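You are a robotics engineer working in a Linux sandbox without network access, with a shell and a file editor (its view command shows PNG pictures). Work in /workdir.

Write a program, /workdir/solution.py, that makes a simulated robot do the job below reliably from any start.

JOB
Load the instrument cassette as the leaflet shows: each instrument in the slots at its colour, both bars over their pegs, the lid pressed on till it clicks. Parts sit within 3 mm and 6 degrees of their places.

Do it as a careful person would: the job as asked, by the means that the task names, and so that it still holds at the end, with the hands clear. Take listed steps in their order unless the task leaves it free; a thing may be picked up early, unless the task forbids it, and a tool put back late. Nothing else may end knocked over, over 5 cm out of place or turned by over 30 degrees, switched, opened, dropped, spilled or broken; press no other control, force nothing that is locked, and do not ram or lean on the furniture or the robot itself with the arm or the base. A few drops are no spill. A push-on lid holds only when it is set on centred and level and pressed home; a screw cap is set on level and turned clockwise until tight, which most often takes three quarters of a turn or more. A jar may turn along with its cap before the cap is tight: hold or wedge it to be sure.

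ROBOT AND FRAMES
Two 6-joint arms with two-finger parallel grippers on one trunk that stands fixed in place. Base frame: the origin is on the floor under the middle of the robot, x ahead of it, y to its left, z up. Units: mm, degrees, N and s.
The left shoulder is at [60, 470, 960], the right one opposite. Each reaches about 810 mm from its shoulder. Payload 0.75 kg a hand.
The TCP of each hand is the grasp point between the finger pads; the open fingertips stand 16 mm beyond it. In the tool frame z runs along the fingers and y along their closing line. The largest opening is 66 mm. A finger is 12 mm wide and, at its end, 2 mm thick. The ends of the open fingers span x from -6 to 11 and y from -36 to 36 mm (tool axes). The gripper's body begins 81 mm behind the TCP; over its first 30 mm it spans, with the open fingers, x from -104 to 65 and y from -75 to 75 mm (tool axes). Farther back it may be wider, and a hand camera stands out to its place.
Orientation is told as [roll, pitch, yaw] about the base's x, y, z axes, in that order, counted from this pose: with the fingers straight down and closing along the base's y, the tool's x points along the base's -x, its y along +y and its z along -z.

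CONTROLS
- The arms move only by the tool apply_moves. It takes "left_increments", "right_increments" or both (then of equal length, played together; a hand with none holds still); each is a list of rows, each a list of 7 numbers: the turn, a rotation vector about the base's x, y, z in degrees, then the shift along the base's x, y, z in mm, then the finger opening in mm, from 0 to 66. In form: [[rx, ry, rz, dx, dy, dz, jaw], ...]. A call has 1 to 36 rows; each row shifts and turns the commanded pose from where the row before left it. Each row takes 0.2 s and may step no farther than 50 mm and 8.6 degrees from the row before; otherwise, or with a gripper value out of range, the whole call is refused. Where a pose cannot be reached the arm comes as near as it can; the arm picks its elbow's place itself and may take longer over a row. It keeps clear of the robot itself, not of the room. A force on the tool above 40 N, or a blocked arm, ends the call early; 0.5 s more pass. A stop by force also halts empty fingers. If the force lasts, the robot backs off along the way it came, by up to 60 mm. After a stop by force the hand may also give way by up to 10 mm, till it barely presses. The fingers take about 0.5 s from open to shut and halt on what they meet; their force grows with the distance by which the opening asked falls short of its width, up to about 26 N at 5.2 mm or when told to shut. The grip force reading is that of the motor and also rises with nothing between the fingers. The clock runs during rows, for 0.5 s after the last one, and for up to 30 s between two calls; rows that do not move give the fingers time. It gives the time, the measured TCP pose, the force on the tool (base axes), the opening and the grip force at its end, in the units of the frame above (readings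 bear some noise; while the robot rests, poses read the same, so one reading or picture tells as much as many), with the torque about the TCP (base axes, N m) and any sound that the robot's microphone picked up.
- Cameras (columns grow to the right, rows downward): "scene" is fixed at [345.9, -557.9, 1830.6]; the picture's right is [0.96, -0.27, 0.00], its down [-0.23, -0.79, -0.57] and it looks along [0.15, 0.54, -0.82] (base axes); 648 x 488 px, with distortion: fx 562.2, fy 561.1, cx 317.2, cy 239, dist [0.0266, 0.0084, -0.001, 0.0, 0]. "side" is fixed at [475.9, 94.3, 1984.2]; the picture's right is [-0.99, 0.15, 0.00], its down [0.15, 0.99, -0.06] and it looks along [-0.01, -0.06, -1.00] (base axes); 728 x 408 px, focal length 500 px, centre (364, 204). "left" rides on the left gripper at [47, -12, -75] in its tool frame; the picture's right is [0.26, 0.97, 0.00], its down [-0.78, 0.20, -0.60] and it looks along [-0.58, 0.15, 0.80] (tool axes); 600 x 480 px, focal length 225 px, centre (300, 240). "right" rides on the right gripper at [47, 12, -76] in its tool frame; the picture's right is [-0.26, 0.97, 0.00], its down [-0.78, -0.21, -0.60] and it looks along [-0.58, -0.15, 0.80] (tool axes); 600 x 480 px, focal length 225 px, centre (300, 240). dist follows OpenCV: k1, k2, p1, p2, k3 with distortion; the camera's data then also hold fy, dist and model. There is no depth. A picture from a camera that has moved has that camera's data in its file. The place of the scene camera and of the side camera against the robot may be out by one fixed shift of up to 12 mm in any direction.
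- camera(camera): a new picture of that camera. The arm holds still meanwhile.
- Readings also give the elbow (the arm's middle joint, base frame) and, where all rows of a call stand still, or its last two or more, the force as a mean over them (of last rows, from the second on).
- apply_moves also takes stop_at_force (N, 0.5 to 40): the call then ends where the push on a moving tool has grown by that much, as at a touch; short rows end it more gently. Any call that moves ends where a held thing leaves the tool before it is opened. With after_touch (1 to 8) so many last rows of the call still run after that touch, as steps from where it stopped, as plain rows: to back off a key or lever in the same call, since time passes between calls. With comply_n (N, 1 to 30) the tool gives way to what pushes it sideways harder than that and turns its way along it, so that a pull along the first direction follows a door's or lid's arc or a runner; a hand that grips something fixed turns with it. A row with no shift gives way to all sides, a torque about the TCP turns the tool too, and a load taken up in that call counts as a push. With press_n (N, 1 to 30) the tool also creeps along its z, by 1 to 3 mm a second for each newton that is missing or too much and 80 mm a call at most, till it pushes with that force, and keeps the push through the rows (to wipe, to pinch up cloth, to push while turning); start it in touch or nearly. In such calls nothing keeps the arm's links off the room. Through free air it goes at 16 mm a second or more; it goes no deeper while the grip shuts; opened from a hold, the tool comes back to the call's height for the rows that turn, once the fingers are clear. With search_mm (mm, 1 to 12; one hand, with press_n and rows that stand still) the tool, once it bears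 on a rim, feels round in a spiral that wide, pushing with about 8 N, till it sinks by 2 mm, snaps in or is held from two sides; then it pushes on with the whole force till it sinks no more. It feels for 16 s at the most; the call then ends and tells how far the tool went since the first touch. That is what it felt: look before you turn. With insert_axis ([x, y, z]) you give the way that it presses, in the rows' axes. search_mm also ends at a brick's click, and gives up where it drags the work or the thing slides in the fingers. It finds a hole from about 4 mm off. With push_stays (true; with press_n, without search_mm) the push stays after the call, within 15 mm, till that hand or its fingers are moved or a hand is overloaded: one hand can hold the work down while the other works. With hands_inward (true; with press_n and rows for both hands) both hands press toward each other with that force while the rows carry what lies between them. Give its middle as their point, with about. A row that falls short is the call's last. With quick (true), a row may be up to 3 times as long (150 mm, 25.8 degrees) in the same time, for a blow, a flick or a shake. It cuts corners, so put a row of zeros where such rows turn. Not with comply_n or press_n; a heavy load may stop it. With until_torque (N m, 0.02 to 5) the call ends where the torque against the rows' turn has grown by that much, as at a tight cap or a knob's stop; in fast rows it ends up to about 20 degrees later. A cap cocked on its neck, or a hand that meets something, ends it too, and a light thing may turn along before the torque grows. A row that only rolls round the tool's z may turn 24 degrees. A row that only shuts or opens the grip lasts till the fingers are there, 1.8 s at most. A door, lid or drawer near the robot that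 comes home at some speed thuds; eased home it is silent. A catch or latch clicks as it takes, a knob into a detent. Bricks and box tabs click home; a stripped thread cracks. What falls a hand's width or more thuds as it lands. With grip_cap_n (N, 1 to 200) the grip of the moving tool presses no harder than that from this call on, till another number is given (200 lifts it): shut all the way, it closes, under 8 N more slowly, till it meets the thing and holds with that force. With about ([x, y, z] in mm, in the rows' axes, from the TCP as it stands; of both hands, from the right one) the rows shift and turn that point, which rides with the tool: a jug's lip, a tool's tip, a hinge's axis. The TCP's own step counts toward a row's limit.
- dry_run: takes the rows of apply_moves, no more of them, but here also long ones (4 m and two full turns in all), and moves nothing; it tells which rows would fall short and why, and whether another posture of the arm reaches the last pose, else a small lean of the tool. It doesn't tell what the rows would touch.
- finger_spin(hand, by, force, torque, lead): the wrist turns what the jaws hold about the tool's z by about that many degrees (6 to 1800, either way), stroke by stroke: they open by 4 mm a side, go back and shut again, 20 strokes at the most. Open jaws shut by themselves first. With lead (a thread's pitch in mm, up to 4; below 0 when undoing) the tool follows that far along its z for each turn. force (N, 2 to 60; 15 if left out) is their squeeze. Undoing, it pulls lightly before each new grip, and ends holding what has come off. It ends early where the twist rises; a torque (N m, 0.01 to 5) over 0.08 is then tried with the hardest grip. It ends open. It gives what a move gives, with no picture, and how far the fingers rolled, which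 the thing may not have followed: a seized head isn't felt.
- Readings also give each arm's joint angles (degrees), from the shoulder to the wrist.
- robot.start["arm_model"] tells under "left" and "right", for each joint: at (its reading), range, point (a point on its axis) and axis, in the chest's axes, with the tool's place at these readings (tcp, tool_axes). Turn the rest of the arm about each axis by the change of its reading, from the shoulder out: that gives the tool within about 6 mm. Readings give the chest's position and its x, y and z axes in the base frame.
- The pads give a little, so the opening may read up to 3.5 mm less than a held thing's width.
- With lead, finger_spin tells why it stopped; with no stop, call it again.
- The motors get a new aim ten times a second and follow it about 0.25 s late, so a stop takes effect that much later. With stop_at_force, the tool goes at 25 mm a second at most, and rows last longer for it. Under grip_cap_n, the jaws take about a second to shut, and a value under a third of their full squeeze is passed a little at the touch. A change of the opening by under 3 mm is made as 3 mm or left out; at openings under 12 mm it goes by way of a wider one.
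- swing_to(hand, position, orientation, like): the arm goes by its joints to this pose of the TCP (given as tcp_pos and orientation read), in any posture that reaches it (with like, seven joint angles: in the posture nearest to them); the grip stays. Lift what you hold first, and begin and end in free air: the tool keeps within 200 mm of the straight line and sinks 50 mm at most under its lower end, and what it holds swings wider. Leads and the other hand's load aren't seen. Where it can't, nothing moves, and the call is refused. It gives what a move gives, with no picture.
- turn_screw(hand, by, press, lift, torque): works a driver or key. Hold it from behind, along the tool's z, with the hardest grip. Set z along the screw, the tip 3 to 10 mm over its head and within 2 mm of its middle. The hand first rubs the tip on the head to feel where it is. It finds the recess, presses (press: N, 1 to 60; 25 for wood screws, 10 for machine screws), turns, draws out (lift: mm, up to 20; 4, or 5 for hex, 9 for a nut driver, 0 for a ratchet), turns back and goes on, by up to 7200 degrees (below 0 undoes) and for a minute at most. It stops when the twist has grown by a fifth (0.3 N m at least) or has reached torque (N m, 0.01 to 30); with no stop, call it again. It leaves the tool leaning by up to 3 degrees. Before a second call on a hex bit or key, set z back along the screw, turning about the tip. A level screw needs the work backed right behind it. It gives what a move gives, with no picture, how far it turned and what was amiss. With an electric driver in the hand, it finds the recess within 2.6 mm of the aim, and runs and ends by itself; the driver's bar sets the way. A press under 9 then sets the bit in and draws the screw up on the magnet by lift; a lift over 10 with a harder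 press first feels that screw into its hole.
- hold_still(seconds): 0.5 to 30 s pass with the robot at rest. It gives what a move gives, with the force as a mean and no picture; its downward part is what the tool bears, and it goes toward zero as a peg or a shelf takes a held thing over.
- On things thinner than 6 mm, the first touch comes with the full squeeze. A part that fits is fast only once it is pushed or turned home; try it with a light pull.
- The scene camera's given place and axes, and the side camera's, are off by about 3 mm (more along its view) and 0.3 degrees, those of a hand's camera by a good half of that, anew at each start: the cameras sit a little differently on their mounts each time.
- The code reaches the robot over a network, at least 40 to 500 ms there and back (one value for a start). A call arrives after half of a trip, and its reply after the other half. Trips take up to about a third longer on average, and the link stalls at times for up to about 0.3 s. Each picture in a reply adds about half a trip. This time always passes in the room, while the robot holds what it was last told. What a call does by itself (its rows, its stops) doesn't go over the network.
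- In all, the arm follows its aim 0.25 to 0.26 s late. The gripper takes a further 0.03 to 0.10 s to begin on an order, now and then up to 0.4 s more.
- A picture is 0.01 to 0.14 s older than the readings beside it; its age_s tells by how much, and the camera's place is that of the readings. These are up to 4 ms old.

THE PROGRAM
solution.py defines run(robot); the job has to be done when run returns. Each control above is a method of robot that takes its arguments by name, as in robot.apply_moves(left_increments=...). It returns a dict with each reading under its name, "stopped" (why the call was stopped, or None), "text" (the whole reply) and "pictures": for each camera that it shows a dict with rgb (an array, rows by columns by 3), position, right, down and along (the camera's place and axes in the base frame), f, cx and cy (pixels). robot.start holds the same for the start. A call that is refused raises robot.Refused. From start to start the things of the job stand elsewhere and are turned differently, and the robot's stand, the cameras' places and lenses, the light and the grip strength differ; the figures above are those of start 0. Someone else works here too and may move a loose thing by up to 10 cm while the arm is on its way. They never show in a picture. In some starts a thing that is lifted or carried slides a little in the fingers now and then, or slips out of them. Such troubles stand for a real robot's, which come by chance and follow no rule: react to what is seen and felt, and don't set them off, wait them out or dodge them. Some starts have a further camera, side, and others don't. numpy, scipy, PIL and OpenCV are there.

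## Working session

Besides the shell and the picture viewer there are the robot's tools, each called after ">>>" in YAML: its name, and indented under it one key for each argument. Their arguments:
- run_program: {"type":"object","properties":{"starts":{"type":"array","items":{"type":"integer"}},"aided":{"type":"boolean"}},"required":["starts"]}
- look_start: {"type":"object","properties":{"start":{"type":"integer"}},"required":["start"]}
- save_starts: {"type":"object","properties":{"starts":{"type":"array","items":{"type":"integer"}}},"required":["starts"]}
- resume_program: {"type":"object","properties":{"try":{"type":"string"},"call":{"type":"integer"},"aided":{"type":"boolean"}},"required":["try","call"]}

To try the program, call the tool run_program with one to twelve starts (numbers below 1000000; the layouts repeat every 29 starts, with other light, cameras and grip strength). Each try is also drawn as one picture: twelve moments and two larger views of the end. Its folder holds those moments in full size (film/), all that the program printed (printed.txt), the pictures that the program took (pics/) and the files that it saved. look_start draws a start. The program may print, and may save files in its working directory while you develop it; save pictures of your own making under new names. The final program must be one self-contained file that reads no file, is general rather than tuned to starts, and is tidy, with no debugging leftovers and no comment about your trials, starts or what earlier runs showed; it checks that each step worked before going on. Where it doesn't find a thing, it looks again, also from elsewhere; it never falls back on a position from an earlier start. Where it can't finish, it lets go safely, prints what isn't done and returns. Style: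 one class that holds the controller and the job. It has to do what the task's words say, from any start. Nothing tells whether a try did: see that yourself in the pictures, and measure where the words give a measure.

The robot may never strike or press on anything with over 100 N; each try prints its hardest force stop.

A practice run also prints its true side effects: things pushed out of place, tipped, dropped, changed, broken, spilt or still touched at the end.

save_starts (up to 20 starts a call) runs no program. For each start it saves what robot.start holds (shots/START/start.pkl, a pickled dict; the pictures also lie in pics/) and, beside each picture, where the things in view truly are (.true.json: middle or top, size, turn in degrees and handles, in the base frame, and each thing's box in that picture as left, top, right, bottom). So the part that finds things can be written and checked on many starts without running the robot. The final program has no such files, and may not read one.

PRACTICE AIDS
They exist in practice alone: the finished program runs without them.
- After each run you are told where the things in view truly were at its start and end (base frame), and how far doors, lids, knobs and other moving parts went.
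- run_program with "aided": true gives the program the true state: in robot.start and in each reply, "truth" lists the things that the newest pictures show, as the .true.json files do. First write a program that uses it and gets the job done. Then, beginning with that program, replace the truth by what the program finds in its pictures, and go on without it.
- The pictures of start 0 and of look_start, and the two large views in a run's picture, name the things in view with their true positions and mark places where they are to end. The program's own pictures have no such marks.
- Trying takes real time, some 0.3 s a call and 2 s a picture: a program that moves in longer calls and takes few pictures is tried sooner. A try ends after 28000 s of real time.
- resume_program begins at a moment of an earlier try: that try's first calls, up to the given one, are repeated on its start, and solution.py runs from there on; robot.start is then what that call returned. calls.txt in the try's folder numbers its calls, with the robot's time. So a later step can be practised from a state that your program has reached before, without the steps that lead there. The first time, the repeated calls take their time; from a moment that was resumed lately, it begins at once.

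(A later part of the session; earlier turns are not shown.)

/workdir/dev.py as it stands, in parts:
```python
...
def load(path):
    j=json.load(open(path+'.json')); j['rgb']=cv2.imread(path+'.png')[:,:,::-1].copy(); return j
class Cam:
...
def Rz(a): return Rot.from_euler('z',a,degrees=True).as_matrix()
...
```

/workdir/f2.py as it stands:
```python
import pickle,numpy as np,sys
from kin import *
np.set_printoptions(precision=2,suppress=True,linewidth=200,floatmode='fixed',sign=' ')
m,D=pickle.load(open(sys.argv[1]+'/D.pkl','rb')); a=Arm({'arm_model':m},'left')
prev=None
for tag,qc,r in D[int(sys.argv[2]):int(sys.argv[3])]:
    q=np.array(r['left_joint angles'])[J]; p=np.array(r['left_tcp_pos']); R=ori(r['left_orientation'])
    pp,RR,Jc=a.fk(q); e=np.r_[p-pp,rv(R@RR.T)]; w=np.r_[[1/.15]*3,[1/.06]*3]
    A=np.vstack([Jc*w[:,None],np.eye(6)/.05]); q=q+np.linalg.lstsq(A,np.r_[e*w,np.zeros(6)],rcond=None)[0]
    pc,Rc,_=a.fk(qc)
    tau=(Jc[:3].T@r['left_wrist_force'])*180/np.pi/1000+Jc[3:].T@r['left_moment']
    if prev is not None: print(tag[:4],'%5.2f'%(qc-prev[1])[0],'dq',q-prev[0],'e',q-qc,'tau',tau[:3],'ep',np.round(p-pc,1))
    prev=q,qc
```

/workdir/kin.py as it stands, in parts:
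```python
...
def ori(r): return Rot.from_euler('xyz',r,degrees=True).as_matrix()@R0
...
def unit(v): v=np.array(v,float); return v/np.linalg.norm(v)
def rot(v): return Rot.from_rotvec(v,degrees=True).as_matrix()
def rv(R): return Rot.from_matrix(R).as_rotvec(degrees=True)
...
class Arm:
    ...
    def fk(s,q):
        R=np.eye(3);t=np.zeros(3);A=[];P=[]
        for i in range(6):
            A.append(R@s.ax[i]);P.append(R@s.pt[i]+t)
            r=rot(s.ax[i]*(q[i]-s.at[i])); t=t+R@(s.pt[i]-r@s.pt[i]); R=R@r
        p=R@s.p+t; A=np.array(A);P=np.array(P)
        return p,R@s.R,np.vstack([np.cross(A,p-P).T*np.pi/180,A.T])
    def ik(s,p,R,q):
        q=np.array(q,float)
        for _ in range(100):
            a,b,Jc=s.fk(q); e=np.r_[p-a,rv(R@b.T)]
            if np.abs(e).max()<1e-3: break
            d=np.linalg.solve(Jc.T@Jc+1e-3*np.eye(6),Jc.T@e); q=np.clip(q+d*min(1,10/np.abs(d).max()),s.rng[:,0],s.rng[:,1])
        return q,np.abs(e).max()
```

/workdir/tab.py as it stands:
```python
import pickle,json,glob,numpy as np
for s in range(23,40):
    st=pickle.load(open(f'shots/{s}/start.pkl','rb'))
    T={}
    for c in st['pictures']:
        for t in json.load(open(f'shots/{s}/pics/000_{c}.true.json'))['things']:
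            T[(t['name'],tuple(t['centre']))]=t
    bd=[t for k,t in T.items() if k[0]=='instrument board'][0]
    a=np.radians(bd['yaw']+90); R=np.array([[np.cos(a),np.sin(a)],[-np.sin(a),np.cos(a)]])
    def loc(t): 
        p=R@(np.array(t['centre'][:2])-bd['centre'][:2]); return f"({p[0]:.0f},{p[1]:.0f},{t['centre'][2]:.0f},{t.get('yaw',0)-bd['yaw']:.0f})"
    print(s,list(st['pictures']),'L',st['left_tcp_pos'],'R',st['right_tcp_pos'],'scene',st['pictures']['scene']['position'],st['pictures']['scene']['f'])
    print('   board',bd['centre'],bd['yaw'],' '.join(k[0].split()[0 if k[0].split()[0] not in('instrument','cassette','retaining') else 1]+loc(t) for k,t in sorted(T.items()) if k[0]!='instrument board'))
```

View /workdir/start0/pics/000_scene.png

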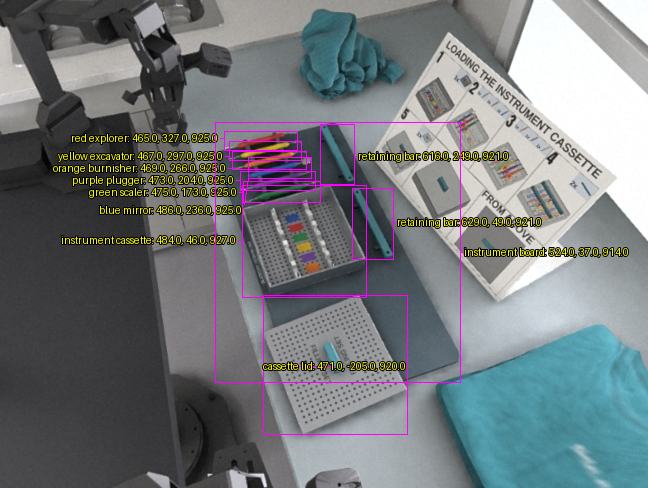

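View /workdir/start0/pics/000_left.png

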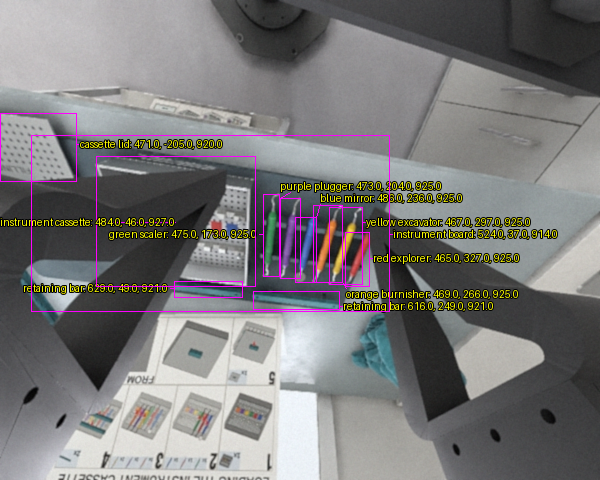

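```bash
cd /workdir && cat mlog.py && python3 -c "
import pickle,numpy as np
L=pickle.load(open('runs/005_start2/log.pkl','rb'))
for i,l in enumerate(L): print(i,l['tag'],l['cam'],np.round(l['read']['left_tcp_pos']),l['read']['left_orientation'],l['read']['left_grip_width'])
print(L[0]['truth'])
"; cat body.py; ls runs runs/005_start2
```

```text
import pickle,cv2,numpy as np,sys
L=pickle.load(open(sys.argv[1]+'/log.pkl','rb')); n=int(sys.argv[2]); sc=float(sys.argv[3])
ims=[]
for i in map(int,sys.argv[4:]):
    a=np.zeros((480,600,3),np.uint8); b=L[i]['pic']['rgb'][:480,:600,::-1]; a[:b.shape[0],:b.shape[1]]=b
    im=cv2.resize(a,None,fx=sc,fy=sc,interpolation=cv2.INTER_CUBIC if sc>1 else cv2.INTER_AREA); cv2.putText(im,f"{i} {L[i]['tag']}",(5,20),0,.6,(0,255,255),2); ims.append(im)
while len(ims)%n: ims.append(ims[0]*0)
cv2.imwrite('v/a.png',np.vstack([np.hstack(ims[i:i+n]) for i in range(0,len(ims),n)]))
0 cas left [ 421.  105. 1087.] [-0.7, 29.0, -179.7] 66.1
1 cas left [ 422.   45. 1028.] [-1.5, 28.9, 179.1] 39.9
2 cas left [423.  44. 981.] [-0.7, 29.4, 179.5] 22.0
3  scene [423.  44. 981.] [-0.7, 29.4, 179.5] 22.0
4 cas left [423.  43. 976.] [-1.3, 29.1, 179.3] 22.0
5 cas left [422.  -4. 974.] [11.7, 28.6, -174.0] 10.1
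6 cas left [420.  92. 967.] [-1.4, 18.5, 179.6] 0.0
7 rest left [420. 169. 973.] [-1.5, 28.7, 178.8] 65.8
8 rest left [ 431.  231. 1033.] [-1.1, 28.7, 179.6] 65.8
9 rest left [428. 233. 975.] [-0.5, 29.4, 179.4] 22.0
10 rest left [430. 322. 968.] [-0.8, 28.7, 179.7] 22.0
11 bar left [ 519.  176. 1005.] [-1.1, 33.7, 179.6] 65.8
12 cas left [ 422.  102. 1086.] [0.7, 28.8, 89.9] 65.8
13 cas left [452.  47. 980.] [0.9, 34.0, 90.8] 13.6
14  scene [452.  47. 980.] [0.9, 34.0, 90.8] 13.6
15 cas left [393.  45. 966.] [1.5, 33.2, 90.6] 13.6
16 cas left [391.  48. 976.] [1.6, 24.6, 71.4] 13.6
17 bar left [560.  55. 982.] [-27.5, 30.6, 74.4] 39.9
18  scene [560.  55. 982.] [-27.5, 30.6, 74.4] 39.9
19 bar left [570. 234. 967.] [-19.6, 23.2, 82.2] 39.9
20 hand right [ 435.  111. 1081.] [-0.9, 1.3, 89.5] 21.7
21  scene [ 435.  111. 1081.] [-0.9, 1.3, 89.5] 21.7
22 hand right [ 433.  110. 1079.] [-0.5, 1.9, 56.0] 21.7
23 hand right [ 430.  113. 1077.] [-0.8, 2.7, 16.6] 21.7
24 hand right [ 429.  114. 1077.] [-1.1, 2.9, 5.3] 21.7
25 lidside right [ 359.  316. 1077.] [-0.6, 2.6, 49.8] 21.7
[{'name': 'blue mirror', 'centre': [445.0, 231.0, 925.0], 'size': [20.0, 138.0, 11.0], 'yaw': -93.0, 'tilt': 9, 'foot_top_z': [918.0, 932.0]}, {'name': 'red explorer', 'centre': [435.0, 324.0, 925.0], 'size': [13.0, 164.0, 11.0], 'yaw': -93.0, 'tilt': 10, 'foot_top_z': [918.0, 931.0]}, {'name': 'green scaler', 'centre': [428.0, 169.0, 925.0], 'size': [12.0, 164.0, 11.0], 'yaw': -93.0, 'tilt': 9, 'foot_top_z': [919.0, 931.0]}, {'name': 'yellow excavator', 'centre': [433.0, 293.0, 925.0], 'size': [11.0, 160.0, 11.0], 'yaw': -93.0, 'tilt': 10, 'foot_top_z': [919.0, 931.0]}, {'name': 'purple plugger', 'centre': [429.0, 200.0, 925.0], 'size': [12.0, 162.0, 11.0], 'yaw': -93.0, 'tilt': 9, 'foot_top_z': [918.0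, 931.0]}, {'name': 'orange burnisher', 'centre': [432.0, 262.0, 925.0], 'size': [11.0, 158.0, 11.0], 'yaw': -93.0, 'tilt': 9, 'foot_top_z': [919.0, 931.0]}, {'name': 'retaining bar', 'centre': [576.0, 229.0, 921.0], 'size': [176.0, 14.0, 10.0], 'yaw': -93.0, 'tilt': 0, 'foot_top_z': [916.0, 926.0]}, {'name': 'retaining bar', 'centre': [566.0, 29.0, 921.0], 'size': [176.0, 14.0, 10.0], 'yaw': -93.0, 'tilt': 0, 'foot_top_z': [916.0, 926.0]}, {'name': 'cassette lid', 'centre': [431.0, -179.0, 922.0], 'size': [190.0, 186.0, 28.0], 'yaw': -93.0, 'tilt': 0, 'foot_top_z': [908.0, 936.0]}, {'name': 'instrument cassette', 'centre': [422.0, 43.0, 927.0], 'size': [190.0, 186.0, 38.0], 'yaw': -93.0, 'tilt': 0, 'foot_top_z': [908.0, 946.0]}, {'name': 'instrument board', 'centre': [461.0, 29.0, 914.0], 'size': [620.0, 290.0, 29.0], 'yaw': -93.0, 'tilt': 0, 'foot_top_z': [900.0, 928.0]}, {'name': 'leaflet', 'centre': [766.0, -20.0, 1033.0], 'size': [420.0, 193.0, 265.0], 'yaw': -106.0, 'tilt': 0, 'foot_top_z': [900.0, 1165.0]}]
def run(robot):
    h=H(robot); c=np.array(h.T['instrument cassette']['centre'])
    h.move('right',[300,-300,1100],ori([0,0,0]))
    RB=lambda th,ph=0,yw=0: rot([0,0,yw])@rot([0,-ph,0])@rot([-th,0,0])@rot([0,0,90])@R0
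    h.swing('left',c+[0,60,150],RB(35),[40,30,60,20,70,125])
    a=h.arm['left']; D=[]
    h.move('left',c+[0,0,90],RB(38))
    q0,_=a.ik(*h.cmd['left'],h.q('left')); q=q0.copy()
    def to(qq,n=1,still=0,tag=''):
        nonlocal q
        rows=[]
        for i in range(n):
            p,R,_=a.fk(q+(qq-q)*(i+1)/n); rows.append(list(rv(R@h.cmd['left'][1].T))+list(p-h.cmd['left'][0])+[66]); h.cmd['left']=[p,R]
        rows+=[[0]*6+[66]]*still
        h.last=robot.apply_moves(left_increments=rows); q=qq.copy()
        D.append((tag,q.copy(),{k:v for k,v in h.last.items() if k.startswith('left') or k in('time_s','stopped')}))
    sg=np.array([1,1,-1,1,1,1.])
    for d in [.15]*14+[-.15]*24+[.15]*16: to(q+d*sg,tag='slow')
    for d in [1,1,-1,-1,-1,2,-2,3,-3,.5,.5,.5,-.5,-.5,-.5]:
        to(q+d*sg,tag='step'); to(q,tag='wait')
    for d in [3,-3,3,-3]:
        to(q+d*sg,n=6,tag='ramp'); to(q,tag='wait')
    for d in [3,-3]:
        to(q+d*sg,n=20,tag='ramp20'); to(q,tag='wait')
    pickle.dump((h.st['arm_model'],D),open('D.pkl','wb'))
runs:
002_start1
004_start2
005_start2
006_start0
006_start11
006_start2

runs/005_start2:
calls.txt
film
film.png
log.pkl
pics
printed.txt
solution.py
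```

```bash
cd /workdir && python3 mlog.py runs/005_start2 3 1 0 1 2 8 9 11 12 13 17
```

```text
(no output)
```

View /workdir/v/a.png

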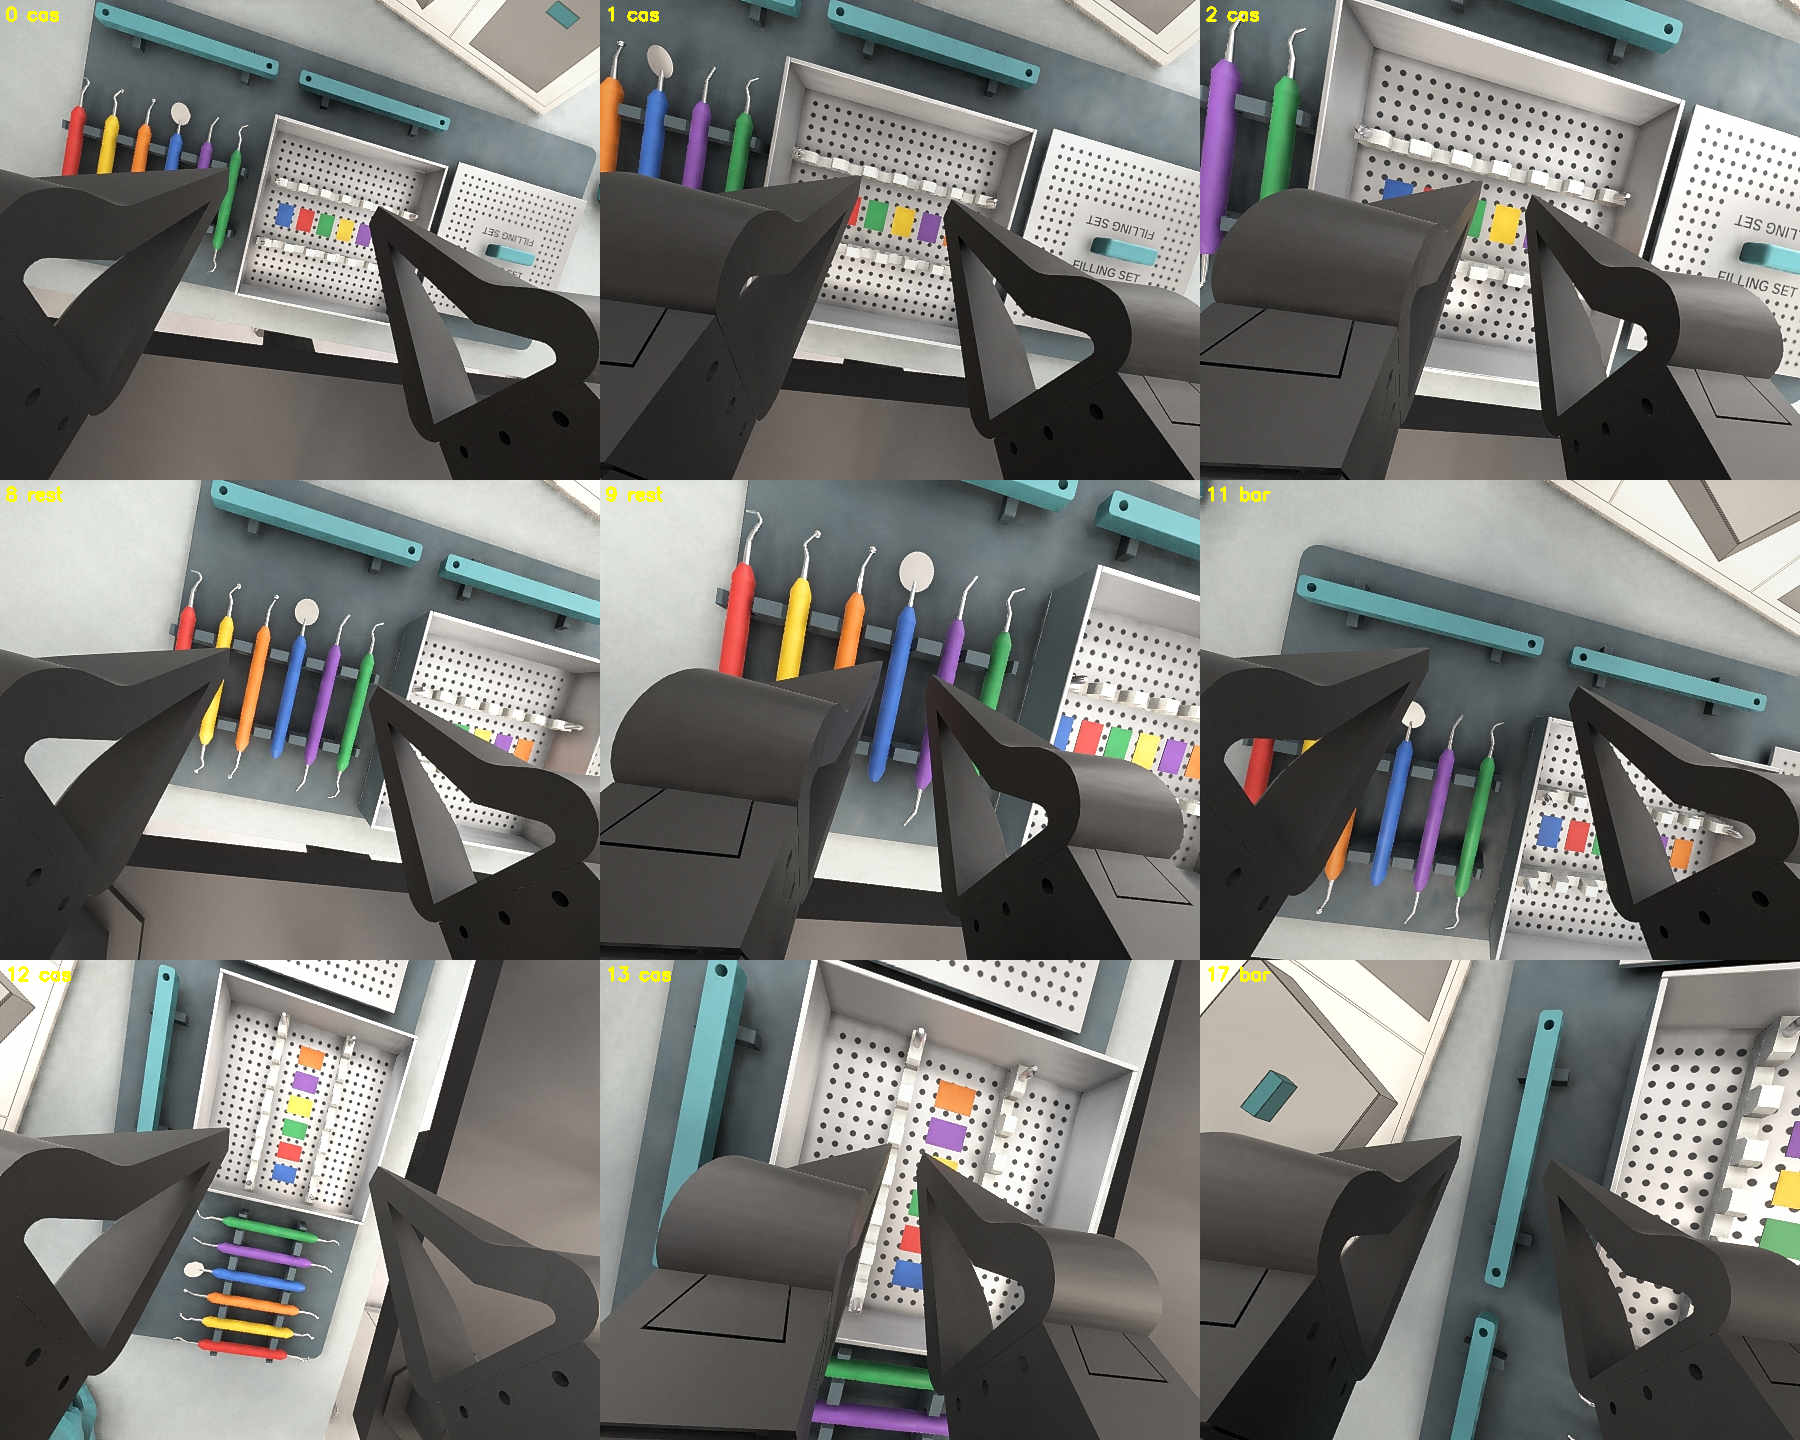

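```bash
cd /workdir && cat m3.py && python3 -c "
import pickle,numpy as np
from dev import *
C=pickle.load(open('m3.pkl','rb')); print(C.keys())
L=pickle.load(open('runs/005_start2/log.pkl','rb'))
print({k:v for k,v in L[1]['pic'].items() if k!='rgb'}); print({k:v for k,v in L[1]['read'].items() if k not in('truth',)})
"; cat runs/005_start2/calls.txt | head -20; cat runs/005_start2/printed.txt | tail -20
```

```text
from dev import *
C=pickle.load(open('m2.pkl','rb')); C.pop(8);C.pop(17)
for n in ['003','006','009','011','026']:
    c0=Cam(load(f'runs/004_start2/pics/{n}_left')).inframe(Rz(-3),np.array([422,43,910.])); C[n]=locate(c0)[1]
pickle.dump(C,open('m3.pkl','wb'))
dict_keys([0, 1, 2, 4, 5, 6, 7, 9, 11, 12, 13, 15, 16, 20, '003', '006', '009', '011', '026'])
{'position': array([ 428.1,   56. , 1116.9]), 'right': array([ 0.2204, -0.97  ,  0.102 ]), 'down': array([-0.9683, -0.2051,  0.1422]), 'along': array([-0.117 , -0.1302, -0.9846]), 'f': 225.2, 'cx': 300.0, 'cy': 240.0, 'age_s': 0.019}
{'stopped': None, 'text': "time_s: 7.7\nleft_tcp_pos: [421.9, 45.4, 1027.5]\nleft_orientation: [-1.5, 28.9, 179.1]\nleft_wrist_force: [-2.3, 5.2, -1.1]\nleft_moment: [-0.02, 0.06, -0.03]\nleft_grip_width: 39.9\nleft_grip_force: 0.0\nleft_joint angles: [58.2, 30.6, 0.0, 56.7, -25.5, 78.6, -120.4]\nleft_elbow: [167.1, 297.0, 1187.8]\nright_tcp_pos: [298.3, -301.6, 1104.7]\nright_orientation: [0.4, 0.4, 0.0]\nright_wrist_force: [2.1, 1.2, 1.2]\nright_moment: [-0.04, 0.01, -0.08]\nright_grip_width: 66.1\nright_grip_force: 0.0\nright_joint angles: [34.9, -12.3, 0.0, 94.9, 0.6, 97.4, 34.8]\nright_elbow: [55.0, -473.0, 1266.1]\nleft joints allow a turn about the tool's z of: [50.0, -290.0]\nchest position: [0.0, -0.1, 960.1]\nchest axes: [[1.0, 0.0, 0.0], [0.0, 1.0, 0.0], [0.0, 0.0, 1.0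]]", 'time_s': 7.7, 'left_tcp_pos': [421.9, 45.4, 1027.5], 'left_orientation': [-1.5, 28.9, 179.1], 'left_wrist_force': [-2.3, 5.2, -1.1], 'left_moment': [-0.02, 0.06, -0.03], 'left_grip_width': 39.9, 'left_grip_force': 0.0, 'left_joint angles': [58.2, 30.6, 0.0, 56.7, -25.5, 78.6, -120.4], 'left_elbow': [167.1, 297.0, 1187.8], 'right_tcp_pos': [298.3, -301.6, 1104.7], 'right_orientation': [0.4, 0.4, 0.0], 'right_wrist_force': [2.1, 1.2, 1.2], 'right_moment': [-0.04, 0.01, -0.08], 'right_grip_width': 66.1, 'right_grip_force': 0.0, 'right_joint angles': [34.9, -12.3, 0.0, 94.9, 0.6, 97.4, 34.8], 'right_elbow': [55.0, -473.0, 1266.1], "left joints allow a turn about the tool's z of": [50.0, -290.0], 'chest position': [0.0, -0.1, 960.1], 'chest axes': [[1.0, 0.0, 0.0], [0.0, 1.0, 0.0], [0.0, 0.0, 1.0]]}
1 3.0 s apply_moves
2 6.0 s swing_to
3 6.1 s camera
4 7.7 s apply_moves
5 7.8 s camera
6 9.1 s apply_moves
7 9.1 s camera
8 9.3 s camera
9 10.3 s apply_moves
10 11.3 s apply_moves
11 12.3 s apply_moves
12 13.3 s apply_moves
13 14.3 s apply_moves
14 15.3 s apply_moves
15 16.3 s apply_moves
16 17.3 s apply_moves
17 18.2 s apply_moves
18 19.2 s apply_moves
19 20.2 s apply_moves
20 21.2 s apply_moves
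 left t 38.0 cmd [422. 170. 987.] err [ -1.7  -1.4 -14.1] [ 1.3  1.3 -0.5] q [  49.1   11.6   96.7  -27.    55.8 -119.5] F [2.9, -2.3, 0.6] w 65.8 
 left t 39.7 cmd [ 432.  233. 1047.] err [ -1.4  -1.9 -14.2] [1.  1.3 0.1] q [  41.4    2.    97.5  -22.2   60.5 -131.2] F [1.0, -2.0, -0.3] w 65.8 
 left t 41.3 cmd [432. 233. 977.] err [-3.8 -0.2 -2.1] [ 0.4  0.6 -0.4] q [  41.3    3.8  107.   -25.6   49.2 -125.8] F [0.1, -1.0, 1.6] w 22.0 
 left t 43.0 cmd [432. 323. 977.] err [-2.1 -0.8 -9.4] [0.7 1.3 0.1] q [  28.7   -4.2  117.9  -20.8   42.8 -138.9] F [1.9, -2.3, 0.3] w 22.0 
 left t 45.5 cmd [ 522.  173. 1017.] err [ -3.3   3.3 -12.1] [0.9 1.3 0.2] q [  40.5   20.6   78.8  -26.3   57.1 -129.9] F [-2.8, 3.1, -1.1] w 65.8 
 left t 47.6 cmd [ 422.  103. 1097.] err [ -1.1   0.7 -11.5] [ 1.4  1.  -0.4] q [  54.5   19.6   63.2  -24.3   81.  -125.9] F [-1.6, 3.0, -3.0] w 65.8 
swing left t 51.6 cmd [ 422.  103. 1097.] err [  0.   -1.1 -11.2] [ 1.2  0.6 -0.4] q [ 36.7  19.7  62.9  23.5  80.6 126. ] F [1.6, -1.3, 0.7] w 65.8 
 left t 53.7 cmd [452.  43. 987.] err [ 0.4  3.9 -7. ] [1.  0.7 0.3] q [ 38.3  30.8  67.2  29.9  63.  119.6] F [0.1, -0.4, 0.9] w 13.6 
 left t 55.4 cmd [392.  43. 987.] err [  0.6   2.4 -20.8] [ 1.8  1.3 -0.2] q [ 43.1  23.   82.4  30.2  55.4 120. ] F [3.2, -3.3, -0.2] w 13.6 
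 left t 57.1 cmd [392.  43. 987.] err [ -1.    4.9 -11. ] [0.9 1.2 0.7] q [ 43.6  30.3  65.7  23.7  75.8 110.4] F [-4.1, 4.0, -1.5] w 13.6 
 left t 59.4 cmd [562.  53. 997.] err [ -2.1   1.7 -14.9] [ 1.2  1.6 -0.2] q [ 34.9  38.1  56.7  21.1  49.7 108.3] F [-2.0, 2.3, -1.0] w 39.9 
 left t 62.3 cmd [572. 233. 987.] err [ -1.7   0.6 -19.6] [0.5 2.  0.4] q [18.7 26.2 75.7 21.5 55.2 96.2] F [5.3, -1.4, -0.3] w 39.9 
 left t 65.0 cmd [ 420.  100. 1100.] err [ 15.   10.9 -18.7] [-1.4 -1.  -0.5] q [ 43.6  44.3  16.1   0.4 117.8 133.3] F [-1.9, 3.0, -1.0] w 21.7 
 right t 69.2 cmd [ 420.  -90. 1120.] err [-2.9 -1.6 -0.9] [-0.8  2.1  1. ] q [ 31.2  13.   76.5  48.6  68.  -68.7] F [-3.7, -1.5, -1.9] w 66.1 
 left t 71.5 cmd [ 420.  100. 1100.] err [ 13.4  10.3 -21.3] [-1.8  0.8 11. ] q [ 43.2  46.2  13.1   2.2 120.  100.3] F [-0.6, 1.3, -0.5] w 21.7 
 left t 74.0 cmd [ 420.  100. 1100.] err [  9.7  13.  -23. ] [-1.2  2.6 16.6] q [ 42.9  46.   13.8   3.2 120.9  61.2] F [0.2, 0.6, 0.6] w 21.7 
 left t 75.3 cmd [ 420.  100. 1100.] err [  9.2  14.2 -23.3] [-0.1  3.2 50.3] q [ 42.8  46.5  12.9   3.4 121.7  49.8] F [-0.3, -1.0, -0.1] w 21.7 
 left t 78.2 cmd [ 350.  300. 1100.] err [  9.5  15.5 -22.9] [-1.7  2.2 49.6] q [25.7 -4.1 91.7  2.7 92.6 75.4] F [2.6, -1.6, 1.4] w 21.7 
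 right t 81.0 cmd [ 420. -330. 1100.] err [2.9 0.4 2.4] [0.3 2.2 1. ] q [ -3.1   2.6  94.3  53.1  90.5 -96.2] F [3.0, 1.0, 1.0] w 66.1 
 right t 82.9 cmd [ 431. -299.  975.] err [-0.6 -4.3  7.1] [0.1 1.4 0.9] q [   1.    10.2  108.2   56.4   74.  -112.2] F [0.3, -1.1, 1.8] w 66.1 
```

```bash
cd /workdir && cat > c1.py <<'EOF'
from dev import *
from kin import *
C=pickle.load(open('m3.pkl','rb')); L=pickle.load(open('runs/005_start2/log.pkl','rb')); st=pickle.load(open('shots/2/start.pkl','rb'))
a=Arm(st,'left')
mp=np.array([48.3,-12.4,-75.2]); al=unit([-.577,.152,.803]); ri=unit([.255,.967,0]); ri=unit(ri-al*(ri@al)); mR=np.array([ri,np.cross(al,ri),al]).T
O=[]
for k in [0,1,2,4,5,6,7,9,11,12,13,15,16]:
    c0=Cam(L[k]['pic']); R=c0.R@mR.T; p=c0.t-R@mp; qr=np.array(L[k]['read']['left_joint angles'])[J]
    q,e=a.ik(p,R,qr); O.append((k,q,C[k])); print(k,np.round(q-qr,2),np.round(p-L[k]['read']['left_tcp_pos'],1),np.round(rv(R@ori(L[k]['read']['left_orientation']).T),2))
def res(x,w=1):
    out=[]
    for k,q,c in O:
        p,R,Jc=a.fk(q); g=Jc[2]/10
        p,R,_=a.fk(q+x[:6]+np.r_[0,x[16:19]*g[1:4],x[19]*g[4],0]); Rc=R@rot(x[13:16])@mR; pc=p+R@(mp+x[10:13])
        Rw=Rz(x[9]); out.append(np.r_[Rw@c.t+x[6:9]-pc,rv(Rw@c.R@Rc.T)*w])
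    return np.array(out)
for name,s in [('offs',1e-4),('offs+sag',2)]:
    x0=np.r_[np.zeros(6),422,43,913.5,-3,np.zeros(10)]; sg=np.r_[[3]*6,50,50,50,10,[1.5]*3,[.17]*3,[s]*4]
    r=least_squares(lambda x:np.r_[res(x,3).ravel()/.5,(x-x0)/sg],x0)
    print(name,np.round(r.x,2)); print(np.round(res(r.x),2))
EOF
python3 c1.py
```

```text
0 [-0.01 -0.   -0.07  0.04  0.01 -0.04] [ 0.2 -0.3  0.2] [-0.05 -0.03  0.  ]
1 [-0.    0.01 -0.06  0.07 -0.01  0.02] [ 0.3  0.2 -0. ] [-0.06 -0.01  0.01]
2 [ 0.01 -0.    0.04  0.06 -0.04  0.04] [-0.2 -0.1 -0.1] [-0.04  0.05 -0.03]
4 [ 0.06 -0.01  0.06  0.03 -0.01  0.  ] [-0.2 -0.1  0.2] [-0.06 -0.04 -0.03]
5 [-0.02 -0.07 -0.    0.05 -0.08 -0.06] [-0.1 -0.1  0.1] [-0.11  0.05 -0.03]
6 [-0.01  0.   -0.08  0.06  0.1  -0.05] [-0.  -0.   0.2] [ 0.01 -0.    0.05]
7 [-0.01 -0.05  0.01  0.09 -0.02 -0.01] [-0.1 -0.1 -0. ] [-0.05 -0.01  0.07]
9 [ 0.03  0.03 -0.07  0.12  0.03 -0.07] [ 0.2 -0.1  0.1] [-0.09 -0.   -0.09]
11 [-0.07 -0.03  0.02  0.12 -0.07 -0.01] [ 0.1 -0.  -0.1] [-0.1   0.02 -0.06]
12 [-0.01  0.04 -0.05  0.07  0.09  0.03] [0.1 0.1 0.1] [0.02 0.06 0.06]
13 [ 0.02  0.   -0.04 -0.02  0.08 -0.04] [-0.2  0.1  0. ] [-0.01  0.01  0.03]
15 [-0.05 -0.02 -0.05  0.03  0.12 -0.05] [0.1 0.5 0.2] [ 0.05  0.07 -0.06]
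16 [ 0.02 -0.02 -0.    0.    0.06  0.01] [-0.1 -0.6  0.3] [0.01 0.04 0.  ]
offs [ 2.4000e-01 -2.3000e-01  2.9000e-01 -1.8300e+00 -6.2000e-01 -1.6200e+00
  4.2534e+02  4.6760e+01  9.1444e+02 -2.2800e+00 -2.1700e+00 -9.8000e-01
  3.6000e-01  1.0000e-02 -5.0000e-02  2.0000e-02 -0.0000e+00  0.0000e+00
 -0.0000e+00  0.0000e+00]
[[ 0.2   0.3  -0.11 -0.05  0.04 -0.01]
 [-0.04  0.07  0.13 -0.    0.05  0.01]
 [-0.01 -0.    0.2   0.02 -0.    0.01]
 [ 0.05 -0.14 -0.02  0.02  0.02  0.02]
 [-0.03 -0.15 -0.02 -0.01  0.04  0.  ]
 [-0.33  0.1  -0.12 -0.02 -0.01  0.  ]
 [ 0.08 -0.16  0.16 -0.01  0.02 -0.04]
 [-0.17  0.16  0.01 -0.02 -0.04 -0.02]
 [ 0.05 -0.16  0.12  0.06  0.01 -0.01]
 [ 0.08  0.11 -0.2  -0.03 -0.02  0.01]
 [-0.   -0.11 -0.09  0.   -0.03  0.01]
 [-0.15 -0.33  0.05 -0.01 -0.    0.  ]
 [ 0.27  0.3  -0.12 -0.04  0.04  0.  ]]
offs+sag [ 2.4000e-01 -3.6000e-01  5.2000e-01 -1.8300e+00 -6.2000e-01 -1.6100e+00
  4.2518e+02  4.6920e+01  9.1461e+02 -2.2700e+00 -2.1400e+00 -9.8000e-01
  2.9000e-01  2.0000e-02 -3.0000e-02  2.0000e-02 -9.0000e-02  2.8000e-01
 -1.2000e-01 -4.0000e-02]
[[ 0.2   0.28 -0.11 -0.04  0.04 -0.  ]
 [-0.05  0.08  0.16 -0.01  0.04  0.01]
 [-0.02  0.    0.23  0.02 -0.01  0.01]
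 [ 0.04 -0.13  0.01  0.02  0.01  0.02]
 [-0.06 -0.13 -0.02 -0.01  0.03 -0.  ]
 [-0.33  0.09 -0.1  -0.03 -0.01  0.  ]
 [ 0.11 -0.21  0.15  0.    0.02 -0.04]
 [-0.13  0.14 -0.03 -0.   -0.03 -0.03]
 [ 0.05 -0.1   0.07  0.08  0.02 -0.01]
 [ 0.09  0.11 -0.21 -0.03 -0.01  0.01]
 [-0.02 -0.07 -0.09 -0.   -0.02  0.02]
 [-0.15 -0.34  0.03 -0.01  0.    0.01]
 [ 0.27  0.28 -0.08 -0.05  0.04  0.01]]
```

```bash
cd /workdir && cat > c2.py <<'EOF'
from dev import *
from kin import *
for h in('left','right'):
    M=[]
    for s in range(40):
        st=pickle.load(open(f'shots/{s}/start.pkl','rb')); c=Cam(st['pictures'][h]); R=ori(st[h+'_orientation'])
        M.append(np.r_[R.T@(c.t-st[h+'_tcp_pos']),rv(R.T@c.R),c.K[0,0]])
    M=np.array(M); print(h,np.round(M.mean(0),2),np.round(M.std(0),2)); print(np.round(M[:4],2))
print(st['arm_model']); print([k for k in st])
EOF
python3 c2.py
```

```text
left [ 48.38 -12.44 -75.25 -31.16 -23.98  72.43 225.2 ] [0.2  0.15 0.18 0.07 0.06 0.05 0.  ]
[[ 48.2  -12.4  -75.22 -31.04 -24.    72.5  225.2 ]
 [ 48.5  -12.33 -75.38 -31.03 -24.05  72.5  225.2 ]
 [ 48.24 -12.49 -75.2  -31.11 -24.    72.44 225.2 ]
 [ 48.36 -12.36 -75.21 -31.23 -23.98  72.51 225.2 ]]
right [ 47.03  12.23 -74.86 -25.68 -33.37 100.8  225.2 ] [0.14 0.18 0.16 0.08 0.06 0.06 0.  ]
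[[ 47.02  12.28 -74.81 -25.62 -33.38 100.81 225.2 ]
 [ 47.06  12.24 -75.09 -25.53 -33.42 100.88 225.2 ]
 [ 46.99  12.26 -74.69 -25.68 -33.3  100.82 225.2 ]
 [ 46.96  12.3  -75.11 -25.73 -33.38 100.86 225.2 ]]
{'left': {'at': [48.99, -1.52, 0.01, 79.78, 0.06, 102.92, 48.82], 'range': [[-175.0, 175.0], [-104.0, 70.0], [0.0, 0.0], [2.0, 178.0], [-175.0, 175.0], [-105.0, 126.0], [-175.0, 175.0]], 'point': [[60.0, 470.0, -48.1], [60.0, 470.0, 0.0], [60.0, 470.0, 0.0], [93.9, 431.1, 301.5], [222.4, 283.3, 342.1], [286.6, 209.4, 362.5], [285.1, 211.0, 257.7]], 'axis': [[0.0, 0.0, -1.0], [0.7546, 0.6562, 0.0], [0.0, 0.0, 0.0], [0.7546, 0.6562, 0.0], [-0.6425, 0.7388, -0.2033], [0.7547, 0.656, -0.001], [0.0143, -0.015, 0.9998]], 'slides': [False, False, False, False, False, False, False], 'tcp': [283.8, 212.4, 162.8], 'tool_axes': [[-0.9999, 0.0023, 0.0136], [0.0025, 0.9999, 0.015], [-0.0135, 0.015, -0.9998]]}, 'right': {'at': [61.25, 27.1, 0.0, 39.08, 0.14, 115.11, 60.82], 'range': [[-175.0, 175.0], [-104.0, 70.0], [0.0, 0.0], [2.0, 178.0], [-175.0, 175.0], [-105.0, 126.0], [-175.0, 175.0]], 'point': [[60.0, -470.0, -48.0], [60.0, -470.0, 0.0], [60.0, -470.0, 0.0], [151.2, -303.7, 239.9], [239.2, -143.3, 320.7], [283.2, -63.1, 361.1], [281.9, -65.0, 256.4]], 'axis': [[0.0, 0.0, 1.0], [-0.8767, 0.481, 0.0], [0.0, 0.0, 0.0], [-0.8767, 0.481, 0.0], [0.44, 0.802, 0.4039], [-0.8772, 0.4801, 0.0023], [-0.0128, -0.0186, -0.9997]], 'slides': [False, False, False, False, False, False, False], 'tcp': [280.8, -66.8, 161.4], 'tool_axes': [[-0.9999, -0.0076, 0.0121], [-0.0078, 0.9998, -0.0185], [-0.012, -0.0186, -0.9998]]}}
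['stopped', 'text', 'time_s', 'left_tcp_pos', 'left_orientation', 'left_wrist_force', 'left_moment', 'left_grip_width', 'left_grip_force', 'left_joint angles', 'left_elbow', 'right_tcp_pos', 'right_orientation', 'right_wrist_force', 'right_moment', 'right_grip_width', 'right_grip_force', 'right_joint angles', 'right_elbow', 'chest position', 'chest axes', 'pictures', 'arm_model']
```

```bash
mkdir -p /workdir/old && cd /workdir && mv f1.py f2.py m1.* m2.* tab.py body.py old/ 2>/dev/null; mkdir -p src && cat > src/a_base.py <<'EOF'
"""Load the instrument cassette: six instruments, two retaining bars, then the lid."""
from types import SimpleNamespace

import cv2
import numpy as np
from scipy.optimize import least_squares
from scipy.spatial import cKDTree
from scipy.spatial.transform import Rotation

JOINTS = [0, 1, 3, 4, 5, 6]
FINGERS_DOWN = np.diag([-1.0, 1.0, -1.0])


def unit(v):
    v = np.asarray(v, float)
    return v / np.linalg.norm(v, axis=-1, keepdims=True)


def turn(x=0.0, y=0.0, z=0.0):
    """Pose that turns by a rotation vector in degrees."""
    T = np.eye(4)
    T[:3, :3] = cv2.Rodrigues(np.radians([float(x), float(y), float(z)]))[0]
    return T


def shift(x=0.0, y=0.0, z=0.0):
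    T = np.eye(4)
    T[:3, 3] = x, y, z
    return T


def frame(axes, origin):
    """Pose from three (nearly) orthogonal axes and an origin."""
    u, _, v = np.linalg.svd(np.array(axes, float).T)
    T = shift(*origin)
    T[:3, :3] = u @ v
    return T


def inverse(T):
    return np.linalg.inv(T)


def carry(T, points):
    return np.asarray(points, float) @ T[:3, :3].T + T[:3, 3]


def nudged(T, step):
    """The pose shifted by step[:3] and turned about its own origin by step[3:], in outer axes."""
    out = turn(*step[3:]) @ T
    out[:3, 3] = T[:3, 3] + step[:3]
    return out


def gap(goal, start):
    """The step that nudges start onto goal."""
    R = goal[:3, :3] @ start[:3, :3].T
    v = np.array([R[2, 1] - R[1, 2], R[0, 2] - R[2, 0], R[1, 0] - R[0, 1]]) / 2
    sine, cosine = np.linalg.norm(v), (np.trace(R) - 1) / 2
    if cosine < -0.99:
        v = Rotation.from_matrix(R).as_rotvec()
    elif sine > 1e-9:
        v *= np.arctan2(sine, cosine) / sine
    return np.concatenate([goal[:3, 3] - start[:3, 3], np.degrees(v)])


def length(v):
    return float(np.linalg.norm(v))


def heading(T):
    return float(np.degrees(np.arctan2(T[1, 0], T[0, 0])))
EOF
cat > src/x_fric.py <<'EOF'
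import pickle
class K:
    def __init__(s,robot):
        s.robot=robot; s.reply=robot.start; s.D=[]
        s.left,s.right=s.new_arm('left'),s.new_arm('right')
    def read_pose(s,name):
        T=shift(*s.reply[name+'_tcp_pos']); T[:3,:3]=Rotation.from_euler('xyz',s.reply[name+'_orientation'],degrees=True).as_matrix()@FINGERS_DOWN; return T
    def new_arm(s,name):
        st=s.robot.start; m=st['arm_model'][name]; ch=frame(st['chest axes'],st['chest position'])
        a=SimpleNamespace(name=name,zero=np.array(m['at'])[JOINTS],points=carry(ch,m['point'])[JOINTS],axes=unit(np.array(m['axis'])[JOINTS])@ch[:3,:3].T,home=ch@frame(m['tool_axes'],m['tcp']),limits=np.array(m['range'])[JOINTS])
        s.read(a); return a
    def chain(s,a,q):
        T=np.eye(4); A=np.empty((6,3)); P=np.empty((6,3))
        for i in range(6):
            A[i]=T[:3,:3]@a.axes[i]; P[i]=T[:3,:3]@a.points[i]+T[:3,3]
            L=turn(*(a.axes[i]*(q[i]-a.zero[i]))); L[:3,3]=a.points[i]-L[:3,:3]@a.points[i]; T=T@L
        T=T@a.home
        return T,np.vstack([np.radians(np.cross(A,T[:3,3]-P)).T,A.T])
    def read(s,a):
        q=np.array(s.reply[a.name+'_joint angles'])[JOINTS]; T,Jc=s.chain(a,q); w=1/np.array([.15]*3+[.05]*3)
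        a.q=q+np.linalg.lstsq(np.vstack([Jc*w[:,None],np.eye(6)/.05]),np.r_[gap(s.read_pose(a.name),T)*w,np.zeros(6)],rcond=None)[0]
    def ik(s,a,G,q):
        for _ in range(60):
            T,Jc=s.chain(a,q); e=gap(G,T)
            if np.abs(e).max()<.01: return q if q[2]>22 and np.all(q>a.limits[:,0]+4) and np.all(q<a.limits[:,1]-4) else None
            d=np.linalg.solve(Jc.T@Jc+1e-3*np.eye(6),Jc.T@e); q=q+d*min(1,15/np.abs(d).max())
    def swing(s,a,q):
        T=s.chain(a,q)[0]
        s.reply=s.robot.swing_to(hand=a.name,position=T[:3,3].tolist(),orientation=Rotation.from_matrix(T[:3,:3]@FINGERS_DOWN).as_euler('xyz',degrees=True).tolist(),like=np.insert(q,2,0).tolist())
        a.cmd=q.copy(); s.read(a)
    def to(s,a,qc,tag,still=1):
        q0=a.q.copy(); c0=a.cmd.copy(); T0=s.chain(a,c0)[0]; d=gap(s.chain(a,qc)[0],T0)
        n=int(np.ceil(max(length(d[:3])/16,length(d[3:])/3.5,.1))); rows=[]
        for i in range(n):
            u=np.sin((i+1)/n*np.pi/2); T=s.chain(a,c0+(qc-c0)*u)[0]; g=gap(T,T0); T0=T; rows.append([*g[3:],*g[:3],30])
        s.reply=s.robot.apply_moves(**{a.name+'_increments':[list(map(float,r)) for r in rows]+[[0]*6+[30]]*still}); a.cmd=qc.copy(); s.read(a)
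        s.D.append(dict(h=a.name,tag=tag,q0=q0,c0=c0,q=a.q.copy(),c=qc.copy(),n=n,F=s.reply[a.name+'_wrist_force'],st=s.reply['stopped'],T=s.read_pose(a.name),Tc=T0))
        if s.reply['stopped']: print(s.reply['stopped'])
def run(robot):
    k=K(robot); rg=np.random.default_rng(1); down=turn(0,180,0)
    RI=lambda th,ro:turn(-ro)@turn(0,-th)@turn(0,0,180)@down
    RB=lambda th,ph:turn(0,-ph)@turn(-th)@turn(0,0,90)@down
    RR=lambda th,ph:turn(0,-ph)@turn(th)@turn(0,0,-90)@down
    k.swing(k.right,k.ik(k.right,shift(300,-470,1120)@down,k.right.q))
    for a,f,like,yr in[(k.left,RI,[50,20,80,0,60,-120],(-40,380)),(k.left,RB,[40,30,60,20,70,125],(0,300)),(k.right,RR,[30,30,60,20,70,-100],(-250,-20))]:
        if a is k.right: k.swing(k.left,k.ik(k.left,shift(330,400,1120)@RB(20,0),k.left.q))
        q=k.ik(a,shift(430,np.mean(yr),1080)@f(35,10),np.array(like,float)); k.swing(a,q)
        for i in range(7):
            while True:
                G=shift(rg.uniform(400,620 if f is RB else 560),rg.uniform(*yr),rg.uniform(1010,1080))@f(rg.uniform(30,42),rg.uniform(0,20)); q=k.ik(a,G,a.cmd)
                if q is not None and q[2]>28 and length(G[:3,3]-k.chain(a,a.cmd)[0][:3,3])<300: break
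            k.to(a,q,'far')
            sg=rg.choice([-1,1],6)*np.array([1.3,2.4,1.8,1.5,1.5,1.5])
            k.to(a,q+sg,'a'); k.to(a,q-sg*.5,'b'); k.to(a,q-sg*.5-np.sign(sg)*.3,'c')
    pickle.dump((robot.start['arm_model'],k.D),open('D.pkl','wb'))
EOF
cat src/a_base.py src/x_fric.py > solution.py && python3 -c "import solution"
```

```text
(no output)
```

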